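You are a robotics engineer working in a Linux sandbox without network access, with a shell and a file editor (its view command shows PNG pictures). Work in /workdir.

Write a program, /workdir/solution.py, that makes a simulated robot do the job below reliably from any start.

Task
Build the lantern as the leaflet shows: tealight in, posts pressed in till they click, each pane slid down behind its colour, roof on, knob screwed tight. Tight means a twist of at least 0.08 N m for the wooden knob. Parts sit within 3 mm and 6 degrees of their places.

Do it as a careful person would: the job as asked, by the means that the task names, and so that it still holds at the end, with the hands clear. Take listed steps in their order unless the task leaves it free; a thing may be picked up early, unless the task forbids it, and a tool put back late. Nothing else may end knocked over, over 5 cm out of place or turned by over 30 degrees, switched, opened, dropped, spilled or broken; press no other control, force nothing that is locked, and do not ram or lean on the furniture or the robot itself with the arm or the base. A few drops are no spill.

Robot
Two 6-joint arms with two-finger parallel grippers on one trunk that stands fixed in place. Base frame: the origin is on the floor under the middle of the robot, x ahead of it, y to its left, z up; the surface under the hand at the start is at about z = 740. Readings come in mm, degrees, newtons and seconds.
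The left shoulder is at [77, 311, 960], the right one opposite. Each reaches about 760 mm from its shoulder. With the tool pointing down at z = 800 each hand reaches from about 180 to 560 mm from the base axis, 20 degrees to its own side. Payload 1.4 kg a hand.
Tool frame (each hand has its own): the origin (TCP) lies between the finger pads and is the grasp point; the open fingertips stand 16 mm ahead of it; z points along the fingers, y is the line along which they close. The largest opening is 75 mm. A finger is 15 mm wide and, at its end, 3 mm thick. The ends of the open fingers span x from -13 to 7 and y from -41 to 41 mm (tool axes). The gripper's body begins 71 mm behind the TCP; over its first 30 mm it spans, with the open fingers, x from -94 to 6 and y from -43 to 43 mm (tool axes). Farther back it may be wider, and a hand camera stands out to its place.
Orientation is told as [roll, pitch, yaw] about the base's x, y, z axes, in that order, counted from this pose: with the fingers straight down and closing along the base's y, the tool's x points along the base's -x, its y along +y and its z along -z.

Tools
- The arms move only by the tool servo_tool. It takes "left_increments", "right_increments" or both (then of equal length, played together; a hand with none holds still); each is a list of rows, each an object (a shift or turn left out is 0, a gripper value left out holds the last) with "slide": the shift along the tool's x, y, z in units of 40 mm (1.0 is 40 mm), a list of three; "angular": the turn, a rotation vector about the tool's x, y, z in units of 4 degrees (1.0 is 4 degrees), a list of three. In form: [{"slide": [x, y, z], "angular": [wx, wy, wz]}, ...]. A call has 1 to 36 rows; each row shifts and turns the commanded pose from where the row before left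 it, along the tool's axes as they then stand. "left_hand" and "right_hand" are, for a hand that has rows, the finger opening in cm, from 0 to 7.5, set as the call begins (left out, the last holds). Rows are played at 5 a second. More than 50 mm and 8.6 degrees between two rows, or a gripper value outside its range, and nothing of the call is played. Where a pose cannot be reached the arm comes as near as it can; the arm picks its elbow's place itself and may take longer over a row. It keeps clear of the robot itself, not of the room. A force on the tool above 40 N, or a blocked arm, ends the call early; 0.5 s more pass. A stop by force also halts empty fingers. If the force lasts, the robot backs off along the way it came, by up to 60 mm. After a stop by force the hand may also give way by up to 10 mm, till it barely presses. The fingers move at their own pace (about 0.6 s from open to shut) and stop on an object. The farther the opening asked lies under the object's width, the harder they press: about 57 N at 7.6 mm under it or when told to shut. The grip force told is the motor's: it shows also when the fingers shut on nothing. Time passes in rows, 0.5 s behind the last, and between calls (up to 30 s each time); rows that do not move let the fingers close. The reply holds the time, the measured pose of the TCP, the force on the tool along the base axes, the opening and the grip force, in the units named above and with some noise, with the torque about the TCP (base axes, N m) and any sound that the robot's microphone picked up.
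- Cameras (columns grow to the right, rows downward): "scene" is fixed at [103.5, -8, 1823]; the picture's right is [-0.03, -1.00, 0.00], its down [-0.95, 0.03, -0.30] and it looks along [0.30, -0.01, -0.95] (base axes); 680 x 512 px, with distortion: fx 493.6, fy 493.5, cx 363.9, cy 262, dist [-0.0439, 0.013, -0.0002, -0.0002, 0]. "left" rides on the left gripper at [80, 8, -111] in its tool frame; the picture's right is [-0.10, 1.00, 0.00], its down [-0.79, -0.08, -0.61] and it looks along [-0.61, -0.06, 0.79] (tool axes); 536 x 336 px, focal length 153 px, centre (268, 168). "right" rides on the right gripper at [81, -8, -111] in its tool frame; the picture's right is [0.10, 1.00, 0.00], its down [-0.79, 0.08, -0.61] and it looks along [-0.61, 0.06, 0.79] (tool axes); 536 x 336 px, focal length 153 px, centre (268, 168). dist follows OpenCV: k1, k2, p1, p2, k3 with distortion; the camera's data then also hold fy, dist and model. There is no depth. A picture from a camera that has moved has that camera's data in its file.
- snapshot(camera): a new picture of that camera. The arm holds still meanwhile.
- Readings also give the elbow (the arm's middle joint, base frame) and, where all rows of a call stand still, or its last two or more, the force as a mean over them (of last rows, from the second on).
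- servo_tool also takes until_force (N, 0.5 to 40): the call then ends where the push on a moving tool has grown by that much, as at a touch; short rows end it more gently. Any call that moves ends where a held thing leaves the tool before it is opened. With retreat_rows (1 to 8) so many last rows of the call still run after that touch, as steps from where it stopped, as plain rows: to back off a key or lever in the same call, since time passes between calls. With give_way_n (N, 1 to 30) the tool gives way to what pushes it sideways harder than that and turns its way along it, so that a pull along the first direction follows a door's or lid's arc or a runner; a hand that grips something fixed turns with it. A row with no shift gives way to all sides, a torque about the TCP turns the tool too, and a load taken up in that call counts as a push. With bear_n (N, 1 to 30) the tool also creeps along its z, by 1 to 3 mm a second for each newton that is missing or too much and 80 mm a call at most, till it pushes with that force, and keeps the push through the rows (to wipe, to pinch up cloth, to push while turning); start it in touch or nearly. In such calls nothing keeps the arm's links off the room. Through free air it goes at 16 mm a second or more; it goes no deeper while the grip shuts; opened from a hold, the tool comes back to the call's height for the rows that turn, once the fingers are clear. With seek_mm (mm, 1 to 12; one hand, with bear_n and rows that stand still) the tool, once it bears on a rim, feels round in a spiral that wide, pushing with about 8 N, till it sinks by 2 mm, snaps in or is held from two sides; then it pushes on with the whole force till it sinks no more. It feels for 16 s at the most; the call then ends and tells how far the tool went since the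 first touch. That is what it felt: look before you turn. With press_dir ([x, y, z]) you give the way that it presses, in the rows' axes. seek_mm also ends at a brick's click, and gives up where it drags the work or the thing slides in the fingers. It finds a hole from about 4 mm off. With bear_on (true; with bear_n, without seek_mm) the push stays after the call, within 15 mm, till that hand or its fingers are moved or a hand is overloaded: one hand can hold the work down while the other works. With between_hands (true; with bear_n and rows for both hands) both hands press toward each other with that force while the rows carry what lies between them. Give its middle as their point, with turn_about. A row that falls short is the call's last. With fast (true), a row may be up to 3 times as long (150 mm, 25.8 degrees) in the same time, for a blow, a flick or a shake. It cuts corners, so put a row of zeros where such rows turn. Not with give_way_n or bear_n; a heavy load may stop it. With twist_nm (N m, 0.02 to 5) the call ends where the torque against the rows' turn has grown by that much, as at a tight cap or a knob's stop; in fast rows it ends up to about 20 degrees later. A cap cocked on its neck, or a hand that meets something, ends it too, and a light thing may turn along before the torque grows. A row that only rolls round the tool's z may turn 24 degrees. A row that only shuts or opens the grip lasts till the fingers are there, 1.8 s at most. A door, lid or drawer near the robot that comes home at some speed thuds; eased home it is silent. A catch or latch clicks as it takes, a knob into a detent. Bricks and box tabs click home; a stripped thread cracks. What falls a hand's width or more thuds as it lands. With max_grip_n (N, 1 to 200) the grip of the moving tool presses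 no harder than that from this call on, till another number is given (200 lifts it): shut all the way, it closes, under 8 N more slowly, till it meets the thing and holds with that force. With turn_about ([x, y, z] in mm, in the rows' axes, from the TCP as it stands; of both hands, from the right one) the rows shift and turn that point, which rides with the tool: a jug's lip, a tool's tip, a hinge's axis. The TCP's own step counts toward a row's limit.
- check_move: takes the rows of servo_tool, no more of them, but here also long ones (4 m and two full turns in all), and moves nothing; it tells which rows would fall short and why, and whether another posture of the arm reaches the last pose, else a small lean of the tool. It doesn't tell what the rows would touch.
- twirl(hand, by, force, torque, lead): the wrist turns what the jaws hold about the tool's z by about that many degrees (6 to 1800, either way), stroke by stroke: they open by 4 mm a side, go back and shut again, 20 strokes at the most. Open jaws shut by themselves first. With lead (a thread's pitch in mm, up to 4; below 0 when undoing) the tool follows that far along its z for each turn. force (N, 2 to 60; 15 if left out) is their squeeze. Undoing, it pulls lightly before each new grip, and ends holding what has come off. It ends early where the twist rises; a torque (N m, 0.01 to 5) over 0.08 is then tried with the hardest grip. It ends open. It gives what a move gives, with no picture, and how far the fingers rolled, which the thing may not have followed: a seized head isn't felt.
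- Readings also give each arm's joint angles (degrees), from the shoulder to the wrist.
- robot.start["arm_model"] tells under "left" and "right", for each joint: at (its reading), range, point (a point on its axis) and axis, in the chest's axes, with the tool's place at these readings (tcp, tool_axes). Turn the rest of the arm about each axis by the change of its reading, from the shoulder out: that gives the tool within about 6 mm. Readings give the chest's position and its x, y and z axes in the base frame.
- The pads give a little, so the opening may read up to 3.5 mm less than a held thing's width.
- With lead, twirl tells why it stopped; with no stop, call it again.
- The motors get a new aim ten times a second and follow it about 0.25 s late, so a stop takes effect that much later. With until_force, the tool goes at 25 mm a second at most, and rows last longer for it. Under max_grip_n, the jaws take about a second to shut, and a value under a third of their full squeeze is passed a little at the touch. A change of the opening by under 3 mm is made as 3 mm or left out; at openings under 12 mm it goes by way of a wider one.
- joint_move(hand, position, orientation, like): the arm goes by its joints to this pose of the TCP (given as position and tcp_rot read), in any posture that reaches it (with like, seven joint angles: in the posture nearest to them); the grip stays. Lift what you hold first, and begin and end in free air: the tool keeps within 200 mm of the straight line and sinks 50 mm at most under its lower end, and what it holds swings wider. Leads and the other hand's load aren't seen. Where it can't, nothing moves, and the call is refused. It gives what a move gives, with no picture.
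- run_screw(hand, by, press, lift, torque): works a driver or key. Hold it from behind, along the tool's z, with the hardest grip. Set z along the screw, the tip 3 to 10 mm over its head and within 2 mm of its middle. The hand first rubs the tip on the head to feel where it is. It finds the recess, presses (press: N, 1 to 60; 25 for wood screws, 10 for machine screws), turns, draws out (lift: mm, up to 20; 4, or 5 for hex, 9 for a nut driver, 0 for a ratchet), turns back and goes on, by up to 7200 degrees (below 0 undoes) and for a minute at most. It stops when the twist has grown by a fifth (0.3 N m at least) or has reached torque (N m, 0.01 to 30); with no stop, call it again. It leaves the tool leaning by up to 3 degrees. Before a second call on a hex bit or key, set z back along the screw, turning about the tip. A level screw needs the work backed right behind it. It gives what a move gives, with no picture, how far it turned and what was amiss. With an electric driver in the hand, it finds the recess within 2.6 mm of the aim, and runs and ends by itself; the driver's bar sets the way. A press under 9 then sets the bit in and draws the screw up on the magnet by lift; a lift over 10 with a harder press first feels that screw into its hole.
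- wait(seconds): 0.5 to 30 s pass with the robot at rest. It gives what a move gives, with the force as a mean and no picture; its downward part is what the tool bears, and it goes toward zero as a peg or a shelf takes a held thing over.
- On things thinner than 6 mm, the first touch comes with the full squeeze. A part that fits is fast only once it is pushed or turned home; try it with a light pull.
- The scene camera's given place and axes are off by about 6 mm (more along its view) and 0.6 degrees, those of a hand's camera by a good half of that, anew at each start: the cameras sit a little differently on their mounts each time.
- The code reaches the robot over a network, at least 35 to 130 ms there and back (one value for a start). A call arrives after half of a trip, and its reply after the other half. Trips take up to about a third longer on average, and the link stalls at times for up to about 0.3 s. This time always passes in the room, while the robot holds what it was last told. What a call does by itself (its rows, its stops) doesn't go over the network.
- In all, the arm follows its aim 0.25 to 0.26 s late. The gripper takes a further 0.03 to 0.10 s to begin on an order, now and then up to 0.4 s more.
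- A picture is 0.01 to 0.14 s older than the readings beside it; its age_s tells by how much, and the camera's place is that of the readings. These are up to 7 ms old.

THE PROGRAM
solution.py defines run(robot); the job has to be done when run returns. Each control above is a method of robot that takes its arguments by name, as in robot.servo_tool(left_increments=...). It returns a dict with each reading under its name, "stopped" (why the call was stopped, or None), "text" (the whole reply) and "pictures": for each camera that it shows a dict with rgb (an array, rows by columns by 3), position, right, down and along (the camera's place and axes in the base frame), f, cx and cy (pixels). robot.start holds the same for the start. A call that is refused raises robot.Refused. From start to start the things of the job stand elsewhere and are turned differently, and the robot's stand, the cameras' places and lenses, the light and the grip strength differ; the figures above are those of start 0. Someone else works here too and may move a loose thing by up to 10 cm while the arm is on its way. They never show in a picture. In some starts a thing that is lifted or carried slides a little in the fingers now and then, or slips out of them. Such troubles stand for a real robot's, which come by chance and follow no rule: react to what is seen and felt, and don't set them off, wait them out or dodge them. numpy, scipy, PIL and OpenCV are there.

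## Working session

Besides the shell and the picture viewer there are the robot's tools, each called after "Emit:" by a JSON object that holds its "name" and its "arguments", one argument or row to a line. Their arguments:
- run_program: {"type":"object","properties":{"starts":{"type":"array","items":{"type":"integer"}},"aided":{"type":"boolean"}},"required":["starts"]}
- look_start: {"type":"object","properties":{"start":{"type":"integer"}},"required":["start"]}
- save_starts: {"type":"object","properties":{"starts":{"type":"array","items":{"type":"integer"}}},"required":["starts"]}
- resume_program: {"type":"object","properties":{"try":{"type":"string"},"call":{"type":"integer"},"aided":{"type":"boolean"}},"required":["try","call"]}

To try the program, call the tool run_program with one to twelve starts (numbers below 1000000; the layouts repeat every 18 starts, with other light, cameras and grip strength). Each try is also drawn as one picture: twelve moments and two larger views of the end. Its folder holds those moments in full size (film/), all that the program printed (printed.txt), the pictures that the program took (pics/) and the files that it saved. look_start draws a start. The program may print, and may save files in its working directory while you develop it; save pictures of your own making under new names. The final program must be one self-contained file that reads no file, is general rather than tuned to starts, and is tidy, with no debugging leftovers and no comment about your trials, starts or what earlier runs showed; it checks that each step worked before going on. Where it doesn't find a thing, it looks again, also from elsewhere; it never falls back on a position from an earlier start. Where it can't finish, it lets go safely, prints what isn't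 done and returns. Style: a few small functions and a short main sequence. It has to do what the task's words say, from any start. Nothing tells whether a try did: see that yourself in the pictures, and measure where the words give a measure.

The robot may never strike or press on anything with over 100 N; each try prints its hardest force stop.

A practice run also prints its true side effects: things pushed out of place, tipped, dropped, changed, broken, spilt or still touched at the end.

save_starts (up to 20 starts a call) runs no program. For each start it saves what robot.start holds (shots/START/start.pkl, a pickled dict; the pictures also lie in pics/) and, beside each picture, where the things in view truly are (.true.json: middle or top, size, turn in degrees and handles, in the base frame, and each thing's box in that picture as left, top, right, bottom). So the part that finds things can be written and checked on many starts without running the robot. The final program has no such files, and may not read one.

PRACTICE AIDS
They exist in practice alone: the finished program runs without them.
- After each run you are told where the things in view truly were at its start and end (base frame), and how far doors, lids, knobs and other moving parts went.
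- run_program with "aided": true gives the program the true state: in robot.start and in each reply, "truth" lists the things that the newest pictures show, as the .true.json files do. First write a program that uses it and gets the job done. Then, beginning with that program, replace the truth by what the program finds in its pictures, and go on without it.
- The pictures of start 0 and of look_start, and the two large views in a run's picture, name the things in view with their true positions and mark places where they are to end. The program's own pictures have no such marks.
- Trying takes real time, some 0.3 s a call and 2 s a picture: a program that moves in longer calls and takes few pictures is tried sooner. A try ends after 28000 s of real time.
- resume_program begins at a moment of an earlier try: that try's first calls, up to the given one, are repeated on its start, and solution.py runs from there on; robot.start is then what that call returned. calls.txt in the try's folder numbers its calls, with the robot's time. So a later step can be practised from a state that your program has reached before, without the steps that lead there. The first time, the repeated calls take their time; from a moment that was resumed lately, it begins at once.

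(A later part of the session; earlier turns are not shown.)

```bash
cd /workdir/src; cat e_find.py
```

```text
# ------------------------------------------------------------------ finding things

SURE = 0.4      # a thing is there when this share of its outline shows
DRAWS = np.random.default_rng(0).normal(size=(2000, 6)) * np.linspace(0, 2, 2000)[:, None]


def base_in(view):
    """The base's frame and its bar colours, from four patches that lie round a square of the right size."""
    spots = []
    for colour in PANE_COLOURS:
        _, _, stats, middles = cv2.connectedComponentsWithStats((view.like(COLOURS[colour]) > 0.3).astype(np.uint8))
        middles = middles[1:][stats[1:, cv2.CC_STAT_AREA] >= 8][:20]
        rays = np.c_[(middles - view.centre) / view.f, np.ones(len(middles))] @ view.read[:3, :3].T
        spots.append(view.read[:3, 3] + rays * (TABLE_HEIGHT - TABLE_TOP - view.read[2, 3]) / np.minimum(rays[:, 2:], -1e-3))
    if min(map(len, spots)) == 0:
        return None
    picks = grid(*[range(len(s)) for s in spots]).astype(int)
    points = np.stack([s[picks[:, k]] for k, s in enumerate(spots)], 1)
    spokes = (points - points.mean(1, keepdims=True)) @ [1, 1j, 0]
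    yaw = np.angle((spokes ** 4).sum(1)) / 4
    side = np.round((np.angle(spokes) - yaw[:, None]) / (np.pi / 2)).astype(int) % 4
    error = np.abs(spokes - BAR * np.exp(1j * (yaw[:, None] + side * np.pi / 2))).max(1)
    error[(np.sort(side) != np.arange(4)).any(1)] = np.inf
    k = error.argmin()
    if error[k] > 14:
        return None
    return shift(*points[k].mean(0)) @ spin(np.degrees(yaw[k])), [PANE_COLOURS[i] for i in np.argsort(side[k])]


def match(views, part, T, spread, frame=None):
    """The pose near T in which the part fits the pictures best: (share of its outline found, pose, covariance).

    Shifts and turns count along the axes of the frame, by default level ones through the part's middle.
    """
    frame = shift(*apply(T, part.shape.middle)) if frame is None else frame
    tries = DRAWS @ np.linalg.cholesky(spread).T

    def moved(x):
        return frame @ nudge(x) @ inv(frame) @ T

    def terms(x):
        return [(view, part.shape, inv(view.T) @ moved(x), part) for view in views]

    score = sum(search(view, part.shape, P, inv(view.T) @ moved(tries), part) for view, _, P, _ in terms(tries[0]))
    near, best = (fit(terms, spread, tries[k], doubt=0.012) for k in (0, score.argmax()))
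    x, spread, found = best if best[2] > near[2] + 0.05 else near
    return found, moved(x), spread


def recheck(views, part, T, narrow, wide, frame=None):
    """Like match, but stay close to T unless the pictures clearly show the part elsewhere."""
    kept, moved = (match(views, part, T, spread, frame) for spread in (narrow, wide))
    return moved if moved[0] > kept[0] + 0.1 else kept


def resting(part, attitude, place):
    """The part's pose when it lies in this attitude with its middle over the place."""
    x, y, _ = place - apply(attitude, part.shape.middle)
    return shift(x, y, ground(place) - apply(attitude, part.shape.rim)[:, 2].min()) @ attitude


def spot(view, part, likely):
    """Search a whole picture for a loose part: patches of its colour first, then its outline in every attitude."""
    xs, ys, size = np.arange(-220, 141, 5), np.arange(-600, 601, 5), np.median(part.shape.size)
    places = grid(xs, ys, [0])
    places[:, 2] = ground(places) + 12
    points = apply(inv(view.T), places)
    like = view.sample(view.like(COLOURS[part.kind.colour]), view.pixels(points))
    like *= view.shows(points, part) & (norm(points) < 400)
    narrow, wide = (cv2.GaussianBlur(like.reshape(len(xs), -1), (0, 0), size / k).ravel() for k in (20, 6))
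    patches, guesses = narrow - wide, []
    offsets = nudge(grid(*[np.linspace(-1, 1, 13) * (10 + size / 6)] * 2, *[[0]] * 4))
    for _ in range(5):
        place = places[patches.argmax()]
        patches[norm(places - place) < size] = -1
        for attitude in part.kind.rests:
            tries = offsets @ resting(part, attitude, place)
            score = search(view, part.shape, inv(view.T) @ tries[len(tries) // 2], inv(view.T) @ tries, part)
            guesses.append((score.max(), tries[score.argmax()]))
    guesses.sort(key=lambda guess: -guess[0])
    spread = variances(4, 4, 2, part.kind.tilt, part.kind.tilt, 6)
    found, T, spread = max([match([view], part, T, spread) for T in likely + [T for _, T in guesses[:6]]], key=lambda m: m[0])
    if found > SURE:
        part.put(T)
        part.spread = spread
    return found > SURE


def edge_on(camera, part):
    """A pane that is seen from its edge tells next to nothing of where it is."""
    return part.is_pane and abs(unit(apply(inv(part.T), camera[:3, 3]) - part.shape.middle)[0]) < 0.24


def confirm(view, part):
    """May a part still be about where it was? If so, take over what the picture adds."""
    if edge_on(view.T, part):
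        return True
    spread = part.spread + variances(1, 1, .7, .5, .5, .5)
    found, T, spread = recheck([view], part, part.T, spread, spread + variances(4, 4, .7, 2, 2, 3))
    if found > SURE:
        part.put(T, part.carrier)
        part.spread = spread
    return found > SURE


def look_at(arm, part, point, distance, yaw):
    """Take a picture that shows the point clear of the fingers, from about this distance and direction."""
    choices = []
    for turn, lean in grid(np.arange(-90, 91, 30), (10, 25, 40, 55)):
        camera = tool(turn, lean) @ arm.mount
        goal = tool(turn, lean, point - apply(camera, unit(np.array([0, -0.3, 1])) * distance))
        flat = part.local is not None and edge_on(goal @ arm.mount, part)
        choices.append((arm.effort([goal], arm.width) + abs(turn - yaw) / 60 + lean / 30 + 9 * flat, goal))
    effort, goal = min(choices, key=lambda choice: choice[0])
    if effort == np.inf:
        raise Trouble(f"the {arm.side} camera cannot get there")
    arm.travel(goal)
    return arm.look()


def find(arm, part):
    """Look for a part from one place after another, and then once more from close by."""
    likely = [T for T in (part.T, part.source) if T is not None]
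    places = [apply(T, part.shape.middle) for T in likely]
    places += [np.array([x, y * arm.sign, BOARD_TOP]) for x, y in ((10, 340), (0, 440), (-20, 220), (-100, 330), (0, 40))]
    for k, place in enumerate(places * 2):
        part.put(None)
        yaw = 0 if k < len(places) else -45 * arm.sign
        with suppress(Trouble):
            if spot(look_at(arm, part, place, 270, yaw), part, likely):
                close = look_at(arm, part, apply(part.T, part.shape.middle), 140 + part.shape.size.max() / 2, yaw)
                if spot(close, part, [part.T]):
                    return
    part.put(None)
    raise Trouble(f"the {part.name} is nowhere to be seen")


def survey(bench):
    """Find the base, get to know the hands' cameras and see which pane stands in which rack."""
    arms, views = (bench.right, bench.left), {}
    for k, (yaw, x, y) in enumerate(((-30, 380, 220), (-10, 400, 130), (-40, 340, 150), (0, 330, 200), (-20, 430, 170))):
        for arm in arms:
            arm.swing(arm.aim(tool(yaw * arm.sign, 25, (x, y * arm.sign, 950)))[1])
            views.setdefault(arm, [View(arm.robot.start["pictures"][arm.side])]).append(arm.snapshot())
        seen = [base for arm in arms for view in views[arm][1:] if (base := base_in(view))]
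        if k > 0 and seen and all([arm.find_fingers(views[arm]) for arm in arms]):
            break
    if not seen:
        raise Trouble("the lantern's base is nowhere to be seen")
    bench.frame, sides = seen[-1]
    bench.base = Part("base", base_shape(sides), np.eye(4))
    bench.base.spread = variances(1, 1, 1)

    corners = [(1, -1), (1, 1), (-1, -1), (-1, 1)]
    posts = [Part("post", POST.shape, shift(x, y, -8), POST, shift(i * SOCKET, j * SOCKET, -1))
             for (x, y), (i, j) in zip(POST_RACK, corners)]
    slots = [shift(x, y, BOARD_TOP) @ pitch(2.7) for x, y in PANE_RACK]
    panes = [Part(colour + " pane", PANES[colour].shape, slot, PANES[colour], spin(90 * k) @ shift(SOCKET))
             for k, (colour, slot) in enumerate(zip(sides, slots))]
    bench.parts = [Part("tealight", TEALIGHT.shape, None, TEALIGHT, shift(z=-5)), *posts, *panes,
                   Part("roof", ROOF.shape, None, ROOF, shift(z=94)), Part("knob", KNOB.shape, None, KNOB, shift(z=141))]

    for arm in arms[::-1]:
        views = []
        for yaw, lean, x, y, z in ((-25, 10, -100, 150, 220), (-50, 35, -40, 140, 170), (10, 30, -70, 200, 190)):
            arm.swing(arm.aim(tool(yaw * arm.sign, lean, (x, y * arm.sign, z)))[1])
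            views.append(arm.look())
        if not arm.drift.seen:
            raise Trouble("the board cannot be made out")
    scores = [[sum(search(view, pane.shape, inv(view.T) @ owner.T, inv(view.T) @ owner.T[None], owner)[0] for view in views)
               for owner in panes] for pane in panes]
    for pane, k in zip(panes, linear_sum_assignment(scores, maximize=True)[1]):
        pane.put(slots[k])
```

```bash
cd /workdir/src; cat f_job.py
```

```text
# ------------------------------------------------------------------ handling

TOUCH = 5.5         # the arm's lag when a part rests on something with a few newtons
PRESS = 30          # and at the hardest push on a post
STROKE = 100        # degrees that the knob is turned between two grips
IN_PADS = np.array([1, 0, 1, 0, 1, 0])      # flat pads leave a part free to slide in x and z and to swivel about y


def stance(part, T):
    """The pose in which the fingers take a part: a pane leans loosely in its rack and is handier tipped to the robot."""
    racked = part.is_pane and T[2, 2] > 0.99 and T[2, 3] < BOARD_TOP / 2
    return shift(*T[:3, 3]) @ pitch(-1) @ spin(np.degrees(np.arctan2(T[1, 0], T[0, 0]))) if racked else T


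def taking(part):
    """The tool's poses that it takes to pick the part up, as a function of the one for the grip."""
    return lambda G: [G, shift(z=part.kind.lift) @ G]


def placing(part, target):
    """The tool's poses that it takes to put the part at the target, as a function of the last one."""
    strokes = [target @ spin(-STROKE) @ inv(target)] if part.kind is KNOB and target[2, 3] > 100 else []
    return lambda G: [move @ G for move in [shift(z=max(part.kind.entry + 20, part.kind.lift)), np.eye(4)] + strokes]


def best_turn(arm, part, T, grip, goals):
    """Of the part's like-looking turns about its axis at pose T, the handiest for this grip: (effort, turned pose)."""
    choices = [T @ turn for turn in turned(part.kind.symmetry, 360)]
    efforts = [arm.effort(goals(P @ grip), part.kind.opening, part) if (P @ grip)[2, 2] < 0.1 else np.inf for P in choices]
    return min(efforts), choices[int(np.argmin(efforts))]


def plan(arm, part, source, target):
    """The handiest way to take a part from one pose to another: (effort, grip, the two poses as turned for it)."""
    best = (np.inf, None, None, None)
    for rank, grip in enumerate(part.kind.grips):
        take, taken = best_turn(arm, part, stance(part, source), grip, taking(part))
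        taken = source @ inv(stance(part, source)) @ taken
        if take + rank / 3 < best[0]:
            place, placed = best_turn(arm, part, target, grip, placing(part, target))
            best = min(best, (take + place + rank / 3, grip, taken, placed), key=lambda way: way[0])
        if best[0] - rank / 3 < 4.5:
            break
    return best


def observe(arm, from_front=False):
    """Hold this hand clear of the lantern, where its camera sees the other hand's work from another side."""
    yaw, x, y = (-78, -215, 80) if from_front else (-65, -70, 190)
    goal, arm.opening = tool(yaw * arm.sign, 56, (x, y * arm.sign, 200)), 0
    if norm(gap(arm.T, goal)) > 20:
        arm.travel(goal)


def check_hold(arm, part):
    if abs(arm.width - part.kind.width) > max(1.5, part.kind.width / 7):
        part.put(part.T)
        raise Trouble(f"the {part.name} is not in the fingers")


def watch(arm, part):
    """See how a part sits in the fingers now; over the lantern, with both cameras."""
    views = [eye.look() for eye in ([arm, arm.other] if norm(part.T[:2, 3]) < 100 else [arm])]
    check_hold(arm, part)
    if part.kind is TEALIGHT:       # its wax hardly shows against the yellow bar
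        side = arm.bench.base.T @ next(p.home for p in arm.bench.parts if p.kind is PANES["yellow"])
        for view in views:
            view.mask(apply(side, box([BAR - SOCKET, 0, 0], [26, 68, 1])))
    if all(edge_on(view.T, part) for view in views):
        return
    T = arm.T @ nudge(gap(np.eye(4), part.local @ part.grip) * IN_PADS) @ inv(part.grip)
    found, T, _ = recheck(views, part, T, variances(1, .3, 1, .3, 1, .3), variances(8, .3, 8, .3, 12, .3), arm.T)
    if found > SURE:
        part.put(T, arm)


def pick(arm, part, grip):
    """Close in on a part, making sure on the way that it is still there; grip it and lift it."""
    arm.opening, part.source, part.grip = part.kind.opening, stance(part, part.T), grip
    arm.travel(shift(z=part.kind.lift) @ part.source @ grip)
    for back in (part.kind.lift - 18, 0, None):
        if not confirm(arm.look(), part) or norm(gap(part.source, part.T)[:3]) > 10:
            raise Trouble(f"the {part.name} is not where it was")
        goal = stance(part, part.T) @ grip
        if back is not None:
            arm.line(shift(z=back) @ goal, step=12)
    arm.settle(goal)
    arm.fingers(0, max_grip_n=part.kind.squeeze)
    part.carrier, part.local = arm, inv(grip @ nudge(gap(goal, arm.T) * IN_PADS))
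    check_hold(arm, part)
    arm.line(shift(z=part.kind.lift) @ arm.T, step=8)
    watch(arm, part)


def sink(arm, part, target, limit):
    """Lower a held part on to the target until it clicks, skids off or the arm lags by the limit. Did it get there?"""
    for _ in range(40):
        error = gap(arm.T, target @ inv(part.local))
        x, y, z = arm.T[:3, :3] @ error[:3]
        skids = arm.lag > TOUCH and norm(part.T[:2, 3] - target[:2, 3]) > 12
        if arm.clicked or arm.lag > limit or skids or z > 8:
            break
        step = min(-z - 4, 25) if 8 < -z < part.kind.entry - 8 else 3.5
        sideways, most = (arm.command - arm.reading)[:2, 3], 6 + max(arm.lag, 0) / 2
        x, y = np.clip(sideways + 0.7 * np.array([x, y]), -most, most) - sideways
        arm.play([shift(x, y, -step) @ arm.command @ nudge(error * [0, 0, 0, .7, .7, .7])], step=max(step / 4, 1.8))
    return -z < min(part.kind.entry / 2, 3 + part.kind.entry / 50) and not skids


def lower(arm, part, place):
    """Set a held part lightly into its place (a function, as the base may give way), feeling round for it if need be."""
    def above(height):
        return shift(z=part.kind.entry + height) @ offset @ place() @ inv(part.local)

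    offset, arm.clicked = np.eye(4), False
    arm.travel(above(max(20, 36 - part.kind.entry)))
    for k in range(8):
        watch(arm, part)
        offset = spin(137.5 * k) @ shift(1.2 * k ** 0.5) @ spin(-137.5 * k)
        if arm.effort([above(7), above(-part.kind.entry)], arm.width, part, slack=3) == np.inf:
            raise Trouble(f"the {part.name} sits askew in the fingers")
        arm.line(above(7), step=6)
        free = arm.lag
        watch(arm, part)
        arm.settle(above(6))
        entered = sink(arm, part, offset @ place(), TOUCH + max(free / 2, -0.5))
        arm.bench.base.spread += variances(1, 1, 1)
        if entered:
            return offset @ place()
        arm.line(shift(z=max(above(10)[2, 3] - arm.T[2, 3], 8)) @ arm.T, step=6)
    raise Trouble(f"the {part.name} does not go into its place")


def let_go(arm):
    """Stop pushing, open the fingers and lift them clear."""
    arm.ease()
    if part := arm.load:
        arm.fingers(part.kind.opening)
        part.put(part.T)
    arm.line(shift(z=part.kind.lift if part else KNOB.lift) @ arm.T, step=12)


def free_places(arm, part):
    """The poses in which the part could lie on a free stretch of the board, spot by spot."""
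    others = [p for p in arm.bench.known() if p is not part]
    for x, y in ((-55, 200), (-55, 330), (-30, 120)):
        poses = [resting(part, attitude, np.array([x, y * arm.sign, 0])) for attitude in part.kind.rests[::2]]
        yield [T for T in poses if all(clearance(part.shape, shift(z=15) @ T, p.shape, p.T) > 12 for p in others)]


def put_back(arm, part):
    """Get rid of a held part without dropping it: where it came from, or else on the board."""
    arm.line(shift(z=max(0, min(part.kind.entry + 10, 120 - part.T[2, 3]))) @ arm.T, step=8)
    for poses in [[part.source], *free_places(arm, part)]:
        ways = [best_turn(arm, part, T, inv(part.local), placing(part, T)) for T in poses]
        effort, placed = min(ways, key=lambda way: way[0], default=(np.inf, None))
        if effort < np.inf and arm.load:
            with suppress(Trouble):
                lower(arm, part, lambda: placed)
                break
    else:
        if arm.load:
            sink(arm, part, shift(z=TABLE_TOP - part.T[2, 3]) @ part.T, TOUCH)
    let_go(arm)


def shunt(arm, part):
    """No one grip takes the part home: lay it down on the board in a handier attitude."""
    home = arm.bench.base.T @ part.home
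    for poses in free_places(arm, part):
        ways = [way for T in poses if (way := plan(arm, part, part.T, T))[0] < np.inf]
        efforts = [way[0] + plan(arm, part, way[3], home)[0] for way in ways]
        if min(efforts, default=np.inf) < np.inf:
            _, grip, taken, placed = ways[np.argmin(efforts)]
            part.put(taken)
            pick(arm, part, grip)
            lower(arm, part, lambda: placed)
            let_go(arm)
            return find(arm, part)
    raise Trouble(f"no grip takes the {part.name} to its place")


def screw(arm, knob):
    """Turn the knob clockwise stroke by stroke, following it down, until the twist stops two strokes running."""
    base, stops, grip = arm.bench.base, 0, inv(knob.local)
    yaw = gap(base.T, knob.T)[5]

    def about_stud(height, turn):
        return base.T @ shift(z=height) @ spin(yaw + turn) @ grip

    for k in range(36):
        height = max(147.5 - STROKE / 360 * 1.2 * k, 141.5)
        arm.line(*[about_stud(height - 2.5, -a) for a in np.linspace(0, STROKE, 15)[1:]], twist_nm=0.15)
        stops = stops + 1 if arm.reply["stopped"] else 0
        knob.put(base.T @ shift(z=height), base)
        if stops:
            arm.ease()
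        arm.fingers(40)
        base.spread += variances(.5, .5, .5)
        if stops >= 2 or k % 3 == 0:
            arm.look()
        if stops >= 2:
            return
        turn = gap(about_stud(0, 0) @ inv(grip), arm.T @ inv(grip))[5]
        if k == 0:
            grip = tool(0, 45, (-3, 0, 19))
        arm.line(*[about_stud(height + 1, a) for a in np.linspace(turn, 0, 14)[1:]], turn=8.5)
        if k % 3 == 0:
            arm.look()
        arm.settle(about_stud(height + 1, 0), 0.9)
        arm.fingers(0, max_grip_n=KNOB.squeeze)
        if abs(arm.width - KNOB.width) > 3:
            raise Trouble("the knob is not on its stud")
    raise Trouble("the knob does not get tight")


def fills(view, pane, T):
    """Does the pane's colour fill its face at this pose? Between the posts its edges are hidden."""
    face = apply(inv(view.T) @ T, grid([0], np.arange(-30, 31, 5), np.arange(8, 95, 5)))
    face = view.pixels(face[view.shows(face, pane)])
    return len(face) > 80 and np.median(view.sample(view.like(COLOURS[pane.kind.colour]), face)) > 0.1


def at_home(arm, part):
    """Do the cameras show the part in its place? For a post, the click has told already."""
    views, base = [arm.look(), arm.other.look()], arm.bench.base
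    T = home = base.T @ part.home
    done = part.kind is POST or part.is_pane and any(fills(view, part, home) for view in views)
    if not done:
        found, T, _ = match(views, part, home, variances(3, 3, 3, 4, 4, 4))
        off = gap(home @ shift(*part.shape.middle), T @ shift(*part.shape.middle))
        off = np.array([norm(off[:2]) / 3.5, off[2] / 1.6, norm(off[3:5]) / 2.5, off[5] / 5])
        done = found > SURE and np.abs(off).max() < (2 if part.is_pane else 1)
    part.put(home if done else T, base if done else None)
    return done


def install(arm, part):
    """One go at a part: take it, seat it, let go and check it."""
    base = arm.bench.base
    _, grip, taken, placed = plan(arm, part, part.T, base.T @ part.home)
    if grip is None:
        return shunt(arm, part)
    part.put(taken)
    home = inv(base.T) @ placed @ shift(z=7 * (part.kind is KNOB))
    observe(arm.other, from_front=abs((placed @ grip)[0, 1]) > 0.9 and part.kind is not KNOB)
    pick(arm, part, grip)
    target = lower(arm, part, lambda: base.T @ home)
    if part.kind is POST:
        sink(arm, part, target, PRESS)
        arm.ease()
        if not arm.clicked:
            raise Trouble("the post does not click")
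    if part.kind is KNOB:
        screw(arm, part)
    let_go(arm)
    if not at_home(arm, part):
        raise Trouble(f"the {part.name} does not sit in its place")


def insist(arm, part):
    """Keep at a part until it is in its place."""
    lost = part.local is None
    for _ in range(6):
        try:
            if part.carrier is arm:
                arm.fingers(0)
                check_hold(arm, part)
                put_back(arm, part)
            if lost:
                find(arm, part)
            install(arm, part)
            if part.carrier is arm.bench.base:
                return
            lost = False
        except Trouble as trouble:
            print(f"{trouble}; trying again")
            lost = True
            if part.carrier is not arm:
                let_go(arm)
    raise Trouble(f"the {part.name} could not be fitted")


def build(bench):
    """The leaflet's steps in their order; of the panes, the handiest goes first."""
    left, right = bench.left, bench.right
    tealight, *others, roof, knob = bench.parts
    for arm, parts in ((right, [tealight]), (left, others[:4]), (right, others[4:]), (left, [roof, knob])):
        parts = [part for part in parts if part.carrier is not bench.base]
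        while parts:
            observe(arm.other)
            if parts[0].is_pane:
                parts.sort(key=lambda pane: plan(arm, pane, pane.T, bench.base.T @ pane.home)[0])
            insist(arm, parts.pop(0))


def withdraw(bench):
    """Lay down whatever is still held and take both hands clear."""
    for arm in (bench.left, bench.right):
        with suppress(Trouble):
            if arm.load:
                put_back(arm, arm.load)
            observe(arm)


def run(robot):
    bench = Bench(robot)
    try:
        survey(bench)
        build(bench)
        print("The lantern is built.")
    except Trouble as trouble:
        missing = [part.name for part in bench.parts if part.carrier is not bench.base] or ["everything"]
        print(f"Stopped, as {trouble}. Not fitted: {', '.join(missing)}.")
    if bench.parts:
        withdraw(bench)
```

```bash
cd /workdir/src; cat z_dev.py mk.sh offline.py odd.py plantest.py lv.py; ls ../tmp; cat ../tmp/why.py; ls ../runs | tail -15
```

```text
# ------------------------------------------------------------------ development aids
import pickle, time, sys, traceback
np.set_printoptions(precision=1, suppress=True, linewidth=220)
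CALLS = []
LOG, STATE = [], dict(n=0, bench=None, cpu=time.process_time(), wall=time.time())
class Counted:
    def __init__(self, robot):
        self.robot, self.start, self.Refused = robot, robot.start, robot.Refused
        STATE["truth"] = robot.start.get("truth")
    def __getattr__(self, name):
        f = getattr(self.robot, name)
        def call(**kw):
            STATE["n"] += 1
            if STATE.get("t", 0) > 1400: raise RuntimeError("too long")
            r = f(**kw)
            if "t" in r: STATE["t"] = r["t"]
            if r.get("truth"): STATE["truth"] = r["truth"]
            s = [l for l in r["text"].split("\n") if "heard" in l or "out of reach" in l]
            if s or r.get("stopped"): say("   !!", r.get("stopped") or "", s)
            return r
        return call
def say(*a):
    print("[%d %.0fs]" % (STATE["n"], STATE.get("t", 0)), *a)
def short(T):
    return None if T is None else gap(np.eye(4), T)
def wrap(owner, name, after=None, before=None):
    f = owner[name] if isinstance(owner, dict) else getattr(owner, name)
    def g(*a, **k):
        if before: before(*a, **k)
        r = f(*a, **k)
        if after: after(r, *a, **k)
        return r
    owner.__setitem__(name, g) if isinstance(owner, dict) else setattr(owner, name, g)
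G = globals()
def _snap(view, arm):
    view.index = len(LOG)
    LOG.append(dict(side=arm.side, rgb=view.rgb.clip(0, 255).astype(np.uint8), read=view.read, T=view.read, n=STATE["n"], marks=[], f=view.f, truth=STATE.get("truth"),
                    width=arm.width, q=arm.q, reading=arm.reading, gain=np.median(arm.gains or [1], axis=0)))
wrap(Arm, "snapshot", _snap)
def _preloc(arm, view): STATE["before"] = arm.T
def _loc(view, arm, _):
    LOG[view.index].update(T=view.T, found=view.found, tool=arm.T, mount=arm.mount, frame=arm.bench.frame, blockers=[(getattr(o, "name", None) or o.side, getattr(o, "width", None), T) for o, s, T in view.blockers])
    say("    look", arm.side[0], view.index, "%.2f" % view.found, "jump", gap(STATE["before"], arm.T), "base", short(arm.bench.base.T)[[0, 1, 5]])
wrap(Arm, "locate", _loc, _preloc)
def _match(r, views, part, T, spread, frame=None):
    caller = sys._getframe(2).f_code.co_name
    for v in views: LOG[v.index]["marks"].append(dict(name=part.name, T0=T, T=r[1], found=r[0], caller=caller, spread=spread, frame=frame))
    fr = shift(*apply(T, part.shape.middle)) if frame is None else frame
    if caller == "at_home": say("    ", caller, part.name, [v.index for v in views], "%.2f ()" % r[0], "moved", short(inv(fr) @ r[1] @ inv(T) @ fr), true_of(part, r[1]))
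def true_of(part, T):
    truth = STATE.get("truth") or []
    if "base0" not in STATE:
        for t in truth:
            if t["name"] == "lantern board": STATE["base0"] = np.array([*t["centre"][:2], 769.])
            if t["name"] == "blue glass pane" and "base0" not in STATE and t["centre"][2] < 800: STATE["base0"] = np.array(t["centre"]) - [57, -160, 29]
    mid = apply(T, part.shape.middle)
    c = [(norm(np.array(t["centre"]) - STATE["base0"] - mid), k) for k, t in enumerate(truth) if part.name.split()[0] in t["name"] and "centre" in t and "base0" in STATE]
    if not c: return ""
    t = truth[min(c)[1]]
    return "| est %s true %s tilt %s" % (mid, np.array(t["centre"]) - STATE["base0"], t["tilt"])
wrap(G, "match", _match)
def _recheck(r, views, part, T, spread, wide, frame=None):
    fr = shift(*apply(T, part.shape.middle)) if frame is None else frame
    say("    ", sys._getframe(2).f_code.co_name, part.name, [v.index for v in views], "%.2f" % r[0], "(%.2f %.2f)" % tuple(m["found"] for m in LOG[views[0].index]["marks"][-2:]), "moved", short(inv(fr) @ r[1] @ inv(T) @ fr), true_of(part, r[1]))
wrap(G, "recheck", _recheck)
wrap(G, "spot", lambda r, view, part, likely: say("   spot", part.name, view.index, r, short(part.local), np.array([m["found"] for m in LOG[view.index]["marks"]]) * 100))
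wrap(Arm, "find_fingers", lambda r, arm, views: say("fingers", arm.side, r, gap(arm.given_mount, arm.mount)[:3]))
def _yl(T):
    z, y = T[:3, 2], T[:3, 1]
    return "yaw %.0f lean %.0f" % (np.degrees(np.arctan2(-y[0], y[1])), np.degrees(np.arctan2(z[0] * y[1] - z[1] * y[0], -z[2])))
wrap(Arm, "scout", lambda r, arm, stops: r[-1].max() > .1 and say("    swing lack %.2f" % r[-1].max(), len(stops), r[2][r[-1].argmax()][:3, 3]))
wrap(G, "plan", lambda r, arm, part, s, t: sys._getframe(2).f_code.co_name != "install" or say("  plan", part.name, "%.1f" % r[0], "" if r[1] is None else _yl(r[2] @ r[1]) + " -> " + _yl(r[3] @ r[1]), "cpu %.0f" % (time.process_time() - STATE["cpu"])))
wrap(Arm, "swing", lambda r, arm, q: say("    swing", arm.side[0], arm.T[:3, 3], _yl(arm.T), "lag", (arm.reading - arm.command)[:3, 3]))
wrap(Arm, "fingers", lambda r, arm, o, **k: say("    fingers", arm.side[0], o, "->", arm.width, arm.reply[arm.side + "_grip_force"]))
wrap(Arm, "settle", lambda r, arm, goal, *a: say("    settled", arm.T[:3, 3] - goal[:3, 3], gap(goal, arm.T)[3:], "lag", (arm.reading - arm.command)[:3, 3]))
def _play(r, arm, *a, **k):
    f = sys._getframe(2)
    CALLS.append(dict(n=STATE["n"], side=arm.side, by=f.f_code.co_name, command=arm.command, reading=arm.reading, q=arm.q, J=arm.kin.forward(arm.q)[1], T=arm.T,
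                      force=arm.reply[arm.side + "_wrist_force"], torque=arm.reply[arm.side + "_wrist_torque"]))
    if f.f_code.co_name == "sink":
        part, target = f.f_locals["part"], f.f_locals["target"]
        say("      sink", part.T[:3, 3] - target[:3, 3], short(part.T @ inv(target))[3:], "lag", (arm.reading - arm.command)[:3, 3], "limit %.1f" % f.f_locals["limit"], "F", np.array(arm.reply[arm.side + "_wrist_force"]))
    if "twist_nm" in k:
        say("      stroke", arm.T[:3, 3], _yl(arm.T), "lag", (arm.reading - arm.command)[:3, 3], "M", arm.reply[arm.side + "_wrist_torque"], arm.width)
wrap(Arm, "play", _play)
def checkpoint(name):
    class P(pickle.Pickler):
        def persistent_id(self, o):
            if isinstance(o, Counted): return "robot"
            if isinstance(o, type) and o.__name__ in G and o.__module__ == Part.__module__ and o.__name__ not in ("Rotation", "ConvexHull"): return o.__name__
            return NAMED.get(id(o))
    P(open(f"cp_{name}.pkl", "wb")).dump((STATE["n"], STATE["bench"]))
NAMED = {id(eval(e)): e for k in ["TEALIGHT", "POST", "ROOF", "KNOB"] + ["PANES['%s']" % c for c in PANE_COLOURS] for e in (k, k + ".shape")}
def restore(robot, path):
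    class U(pickle.Unpickler):
        def persistent_load(self, k): return robot if k == "robot" else eval(k, G)
    STATE["n"], bench = U(open(path, "rb")).load()
    for arm in bench.left, bench.right:
        arm.clicked = False; arm.kin.range[2, 0] = 20; arm.kin.easy = arm.kin.range + [12, -12]
    bench.board.shape, bench.base.shape = BOARD, base_shape(["yellow", "green", "red", "blue"])
    return bench
def _begin(arm, part, *a):
    STATE["bench"] = arm.bench
    k = arm.bench.parts.index(part)
    say("=====", part.name, k); checkpoint(STATE["n"])
wrap(G, "insist", None, _begin)
_run = run
def run(robot):
    robot = Counted(robot)
    if RESUME:
        G["survey"], real = lambda b: None, Bench
        restored = restore(robot, RESUME)
        G["Bench"] = type("Bench", (real,), dict(__new__=lambda c, r: restored))
    try:
        _run(robot)
    except Exception:
        print(traceback.format_exc())
    finally:
        say("END cpu %.0f wall %.0f" % (time.process_time() - STATE["cpu"], time.time() - STATE["wall"]), "\n" + " " * 1800)
        pickle.dump(LOG, open("log.pkl", "wb"))
        pickle.dump(CALLS, open("calls.pkl", "wb"))
#!/bin/bash
# mk.sh [checkpoint path] [experiment file] : development build;  mk.sh final : clean build
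cd /workdir/src
if [ "$1" = final ]; then cat [a-g]_*.py > ../solution.py
else (cat [a-g]_*.py z_dev.py; echo "RESUME = '$1'"; [ -n "$2" ] && cat $2) > ../solution.py; fi
python -c "import ast;ast.parse(open('/workdir/solution.py').read())" && wc -l ../solution.py
"""Restores a checkpoint offline, with stub motions."""
import sys; _argv=sys.argv; sys.argv=['x']
exec(open('/workdir/src/plantest.py').read())
sys.argv=_argv
def restore(path):
    class U(pickle.Unpickler):
        def persistent_load(self, k): return None if k == "robot" else eval(k, globals())
    b=U(open(path,'rb')).load()[1]; return b
def why(arm,T,opening,load=None,but=None):
    own=[('hand',hand_shape(round(opening),arm.sign),T)]+([('load',load.shape,T@load.local)] if load else [])
    things=[('surr',SURROUNDINGS,np.eye(4)),('trunk',TRUNK,inv(arm.bench.frame))]+[(p.name,p.shape,p.T) for p in arm.bench.known() if p is not load and p is not but]
    r=[(round(clearance(s,P,s2,P2),1),n,n2) for n,s,P in own for n2,s2,P2 in things]
    r+=[(round(clearance(s,P,hand_shape(round(arm.other.width),-arm.sign),arm.other.T)-25,1),n,'other') for n,s,P in own]
    return min(r)
"""odd.py RUN... : lines where an estimate moved a lot, was far from the truth or scored low"""
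import sys, glob, re, numpy as np
V=lambda s: np.array(s.split(),float)
for r in sys.argv[1:]:
  for f in sorted(glob.glob('/workdir/runs/%s*/printed.txt'%r)):
    print('==',f.split('/')[-2]); n=0
    for l in open(f):
        m=re.search(r'\] (\d\.\d\d) \(.*moved \[(.*?)\]( \| est \[(.*?)\] true \[(.*?)\] tilt (\d+))?',l); show=False
        if m:
            mv=V(m[2]); show=np.abs(mv[:3]).max()>3 or np.abs(mv[3:]).max()>4 or float(m[1])<.45
            if m[3]:
                d=V(m[4])-V(m[5]); show|=np.abs(d).max()>3.6 and np.abs(d).max()<30
        m=re.search(r'look . \d+ (\d\.\d\d) jump',l)
        if m: show=float(m[1])<.45
        show|=bool(re.search('again|Stopped|Traceback|Error|!!',l)) and not re.search('snap|torque grew',l)
        if show and n<int(__import__('os').environ.get('N',14)): print(re.sub(' +',' ',l.strip())[:170]); n+=1
"""Plans (no physics) for the saved layouts."""
import sys, json, time
exec(open('/workdir/src/lv.py').read())
class Stub:
    def __init__(s,n): s.start=pickle.load(open(f'/workdir/shots/{n}/start.pkl','rb'))
def yl(T):
    z, y = T[:3, 2], T[:3, 1]
    return "%4.0f/%3.0f" % (np.degrees(np.arctan2(-y[0], y[1])), np.degrees(np.arctan2(z[0] * y[1] - z[1] * y[0], -z[2])))
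ways=[]
def swing(self,q): self.q=q; self.reading=self.command=self.kin.forward(q)[0]; ways.append(1)
def play(self,w,**k):
    self.reply=dict(stopped=None)
    for r in w:
        self.q,m=self.kin.solve(r,self.q); self.reading=self.command=r
        if m<0.5: print('      !! out of reach %.1f'%m,sys._getframe(2).f_code.co_name)
def fingers(self,o,**k): self.opening=o; self.width=o or NOW[0].kind.width
Arm.swing=swing; Arm.play=play; Arm.fingers=fingers; Arm.look=lambda s:None
NOW=[None]
def stubs():
    G=globals()
    def sink(arm,part,target,limit): arm.line(target@inv(part.local)); arm.clicked=True; return True
    def at_home(arm,part): part.put(part.home,arm.bench.base); return True
    def screw(arm,k):
        arm.line(spin(-STROKE)@arm.T); k.put(k.T); arm.fingers(40)
    G.update(confirm=lambda v,p:True,watch=lambda a,p:0,sink=sink,at_home=at_home,find=lambda a,p:0,screw=screw)
    pick0,lower0,travel0,scout0=pick,lower,Arm.travel,Arm.scout
    def travel(arm,goal):
        ways.clear(); t=time.time(); n[0]=0; travel0(arm,goal); arm.width=arm.opening or (arm.width if any(p.carrier is arm for p in arm.bench.parts) else 0)
        print(' [%d legs %d %.2f %.0fs]'%(len(ways),n[0],best[0],time.time()-t),end='')
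    n=[0]; best=[0]
    def scout(arm,stops):
        r=scout0(arm,stops); n[0]+=1; best[0]=r[-1].max() if n[0]==1 else min(best[0],r[-1].max()); return r
    def pick2(arm,part,grip):
        NOW[0]=part; print('\n  %-12s'%part.name,'%.1f'%arm.effort([part.T@grip],part.kind.opening,part),yl(part.T@grip),end=''); pick0(arm,part,grip)
    def lower2(arm,part,f):
        print(' ->','%.1f'%arm.effort([f()@inv(part.local)],part.kind.opening,part),yl(f()@inv(part.local)),f()[:3,3].round(),end=''); return lower0(arm,part,f)
    G.update(pick=pick2,lower=lower2); Arm.travel=travel; Arm.scout=scout
def setup(n):
    th={}
    for f in glob.glob(f'/workdir/shots/{n}/pics/*.true.json'):
        for t in json.load(open(f))['things']: th.setdefault(t['name'],t)
    b=Bench(Stub(n)); o=np.array(th['blue glass pane']['centre'])-[57,-160,29]; b.frame=shift(*o); b.base=Part('base',BASE,np.eye(4)); b.base.spread=np.eye(3)
    posts=[Part("post", POST.shape, shift(x, y, -8), POST, shift(i * SOCKET, j * SOCKET, -1)) for (x, y), (i, j) in zip(POST_RACK, [(1, -1), (1, 1), (-1, -1), (-1, 1)])]
    slot=dict(zip(("blue", "green", "yellow", "red"),PANE_RACK))
    panes=[Part(c+' pane',PANES[c].shape,shift(*slot[c],-20)@pitch(2.7),PANES[c],spin(90*k)@shift(SOCKET)) for k,c in enumerate(SIDES)]
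    t=th['beeswax tealight']; tea=Part('tealight',TEALIGHT.shape,shift(*(t['centre']-o))@pose(rot([t['tilt'],0,0]))@shift(z=-7.5),TEALIGHT,shift(z=-4))
    t=th['lantern roof']; roof=Part('roof',ROOF.shape,shift(*(t['centre']-o))@spin(t['yaw']+90)@shift(z=-28),ROOF,shift(z=94))
    t=th['wooden knob']; knob=Part('knob',KNOB.shape,shift(*(t['centre']-o))@spin(t['yaw'])@pitch(t['tilt'])@shift(z=-17),KNOB,shift(z=141))
    b.parts=[tea,*posts,*panes,roof,knob]; return b
if __name__=='__main__' and sys.argv[0].endswith('plantest.py'):
  stubs()
  for n in map(int,sys.argv[2:]):
    print('\nlayout',n,end=''); b=setup(n); t=time.time()
    for arm in b.left,b.right: arm.swing(arm.aim(tool(10*arm.sign,30,(-70,200*arm.sign,190)))[1])
    if sys.argv[1]=='part':
        tea=b.parts[0]; insist(b.right,tea)
        for p in b.parts[1:9]: p.put(p.home,b.base)
    try: build(b); withdraw(b)
    except Trouble as e: print('FAILED',e)
    print('\n  %.0fs'%(time.time()-t))
"""lv.py RUN scale cols idx...  : logged pictures with the fitted outlines"""
import sys, pickle, glob
exec(''.join(open(f).read() for f in sorted(glob.glob('/workdir/src/[a-g]_*.py'))))
np.set_printoptions(precision=1,suppress=True,linewidth=200)
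def kind_of(name):
    return PANES[name.split()[0]] if 'pane' in name else dict(tealight=TEALIGHT,post=POST,roof=ROOF,knob=KNOB)[name]
SIDES=['yellow','green','red','blue']; BASE=base_shape(SIDES)
def shape_of(name,width=None):
    return hand_shape(round(width)) if name in('left','right') else BOARD if name=='board' else BASE if name=='base' else kind_of(name).shape
def loadlog(run): return pickle.load(open(glob.glob('/workdir/runs/%s*/log.pkl'%run)[0],'rb'))
def logged(e):
    v=View(dict(rgb=e['rgb'],f=e['f'],cx=268,cy=168,right=[1,0,0],down=[0,1,0],along=[0,0,1],position=[0,0,0])); v.T=e['T']; v.read=e['read']; v.found=e.get('found')
    v.blockers=[(sys.intern(n),shape_of(n,w),T) for n,w,T in e.get('blockers',[])]
    return v
def canvas(view, sc=3):
    return cv2.resize(view.rgb.clip(0, 255).astype(np.uint8), None, fx=sc, fy=sc, interpolation=cv2.INTER_CUBIC)
def draw(im, view, shape, T, owner=None, col=(255, 0, 255)):
    sc = im.shape[1] / view.rgb.shape[1]
    index, normal, weight = view.outline(shape, T, owner)
    for u in view.pixels(apply(T, shape.point[index])):
        x, y = np.round((u + .5) * sc - 1).astype(int)
        im[max(y, 0):y + 2, max(x, 0):x + 2] = col
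    return im
def save(ims,cols=1,name='a'):
    ims=list(ims)
    while len(ims)%cols: ims.append(ims[0]*0)
    cv2.imwrite(f'/workdir/tmp/{name}.png',np.vstack([np.hstack(ims[i:i+cols]) for i in range(0,len(ims),cols)])[...,::-1])
def render(e,i,sc,crop=None,marks=True):
    v=logged(e); im=canvas(v,sc)
    if marks:
        for n,s,T in v.blockers:
            if n in('board','base'): draw(im,v,s,T,n,(0,255,255))
    txt=''
    if e['marks']:
        m=max(e['marks'],key=lambda m:m['found']); v.blockers=[b for b in v.blockers if b[0]!=m['name'] or b[0]=='post' and norm(b[2][:3,3]-(inv(v.T)@m['T0'])[:3,3])>15]
        if marks: draw(im,v,shape_of(m['name']),inv(v.T)@m['T'],None)
        txt='%s %.2f'%(m['name'],m['found'])
    if crop:
        c=v.pixels(apply(inv(v.T)@m['T'],shape_of(m['name']).middle)) if e['marks'] else np.array([268,168])
        x,y=(np.clip(c,[crop,crop],[536-crop,336-crop])*sc).astype(int); r=int(crop*sc); im=np.ascontiguousarray(im[y-r:y+r,x-r:x+r])
    cv2.putText(im,'%d %s %s'%(i,e['side'][0],txt),(5,20),0,.6,(255,255,0),2)
    return im
if __name__=='__main__' and sys.argv[0].endswith('lv.py'):
    import os
    log=loadlog(sys.argv[1]); crop=int(os.environ.get('CROP',0))
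    save([render(log[int(i)],int(i),float(sys.argv[2]),crop,not os.environ.get('RAW')) for i in sys.argv[4:]],int(sys.argv[3]))
E.pkl
a.png
b.png
ed.py
exp_knob.py
g_004_start1_left.png
g_004_start1_right.png
g_004_start9_left.png
g_004_start9_right.png
homes.py
k.py
lying.py
m0.png
m1.png
m2.png
mont.py
o.py
p1.txt
p2.txt
redo.py
seat.py
short.py
src_020
src_030
stop.py
t.py
t1.py
t2.py
tab.py
w_left_w0.png
w_left_w16.png
w_left_w30.png
w_left_w50.png
w_left_w75.png
w_right_w0.png
w_right_w16.png
w_right_w30.png
w_right_w50.png
w_right_w75.png
why.py
x1.py
x2.py
z.py
z0.png
z1.png
exec(open('/workdir/src/offline.py').read())
for s in (29,32,33,34,37,20,26):
    d='/workdir/runs/034_start%d/'%s
    n=[l for l in open(d+'printed.txt') if '===== yellow' in l][0].split()[0][1:]
    b=restore(d+'cp_%s.pkl'%n); arm=b.right; p=[p for p in b.parts if 'yellow' in p.name][0]
    out=[]
    for lean,y,z in ((35,0,72),(43,6,72),(50,12,72),(50,0,80),(57,12,76),(63,14,80),(50,0,89)):
        g=tool(90,lean,(0,y,z)); r=[]
        for turn in (0,180):
            G=b.base.T@p.home@spin(turn)@g
            r.append('%d,%d|%.0f'%(arm.aim(shift(z=120)@G)[2],arm.aim(G)[2],arm.room(G,30,p)))
        out.append(' '.join(r))
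    print(s,out)
033_start21
033_start22
033_start27
034_start20
034_start24
034_start26
034_start29
034_start30
034_start31
034_start32
034_start33
034_start34
034_start35
034_start37
034_start40
```

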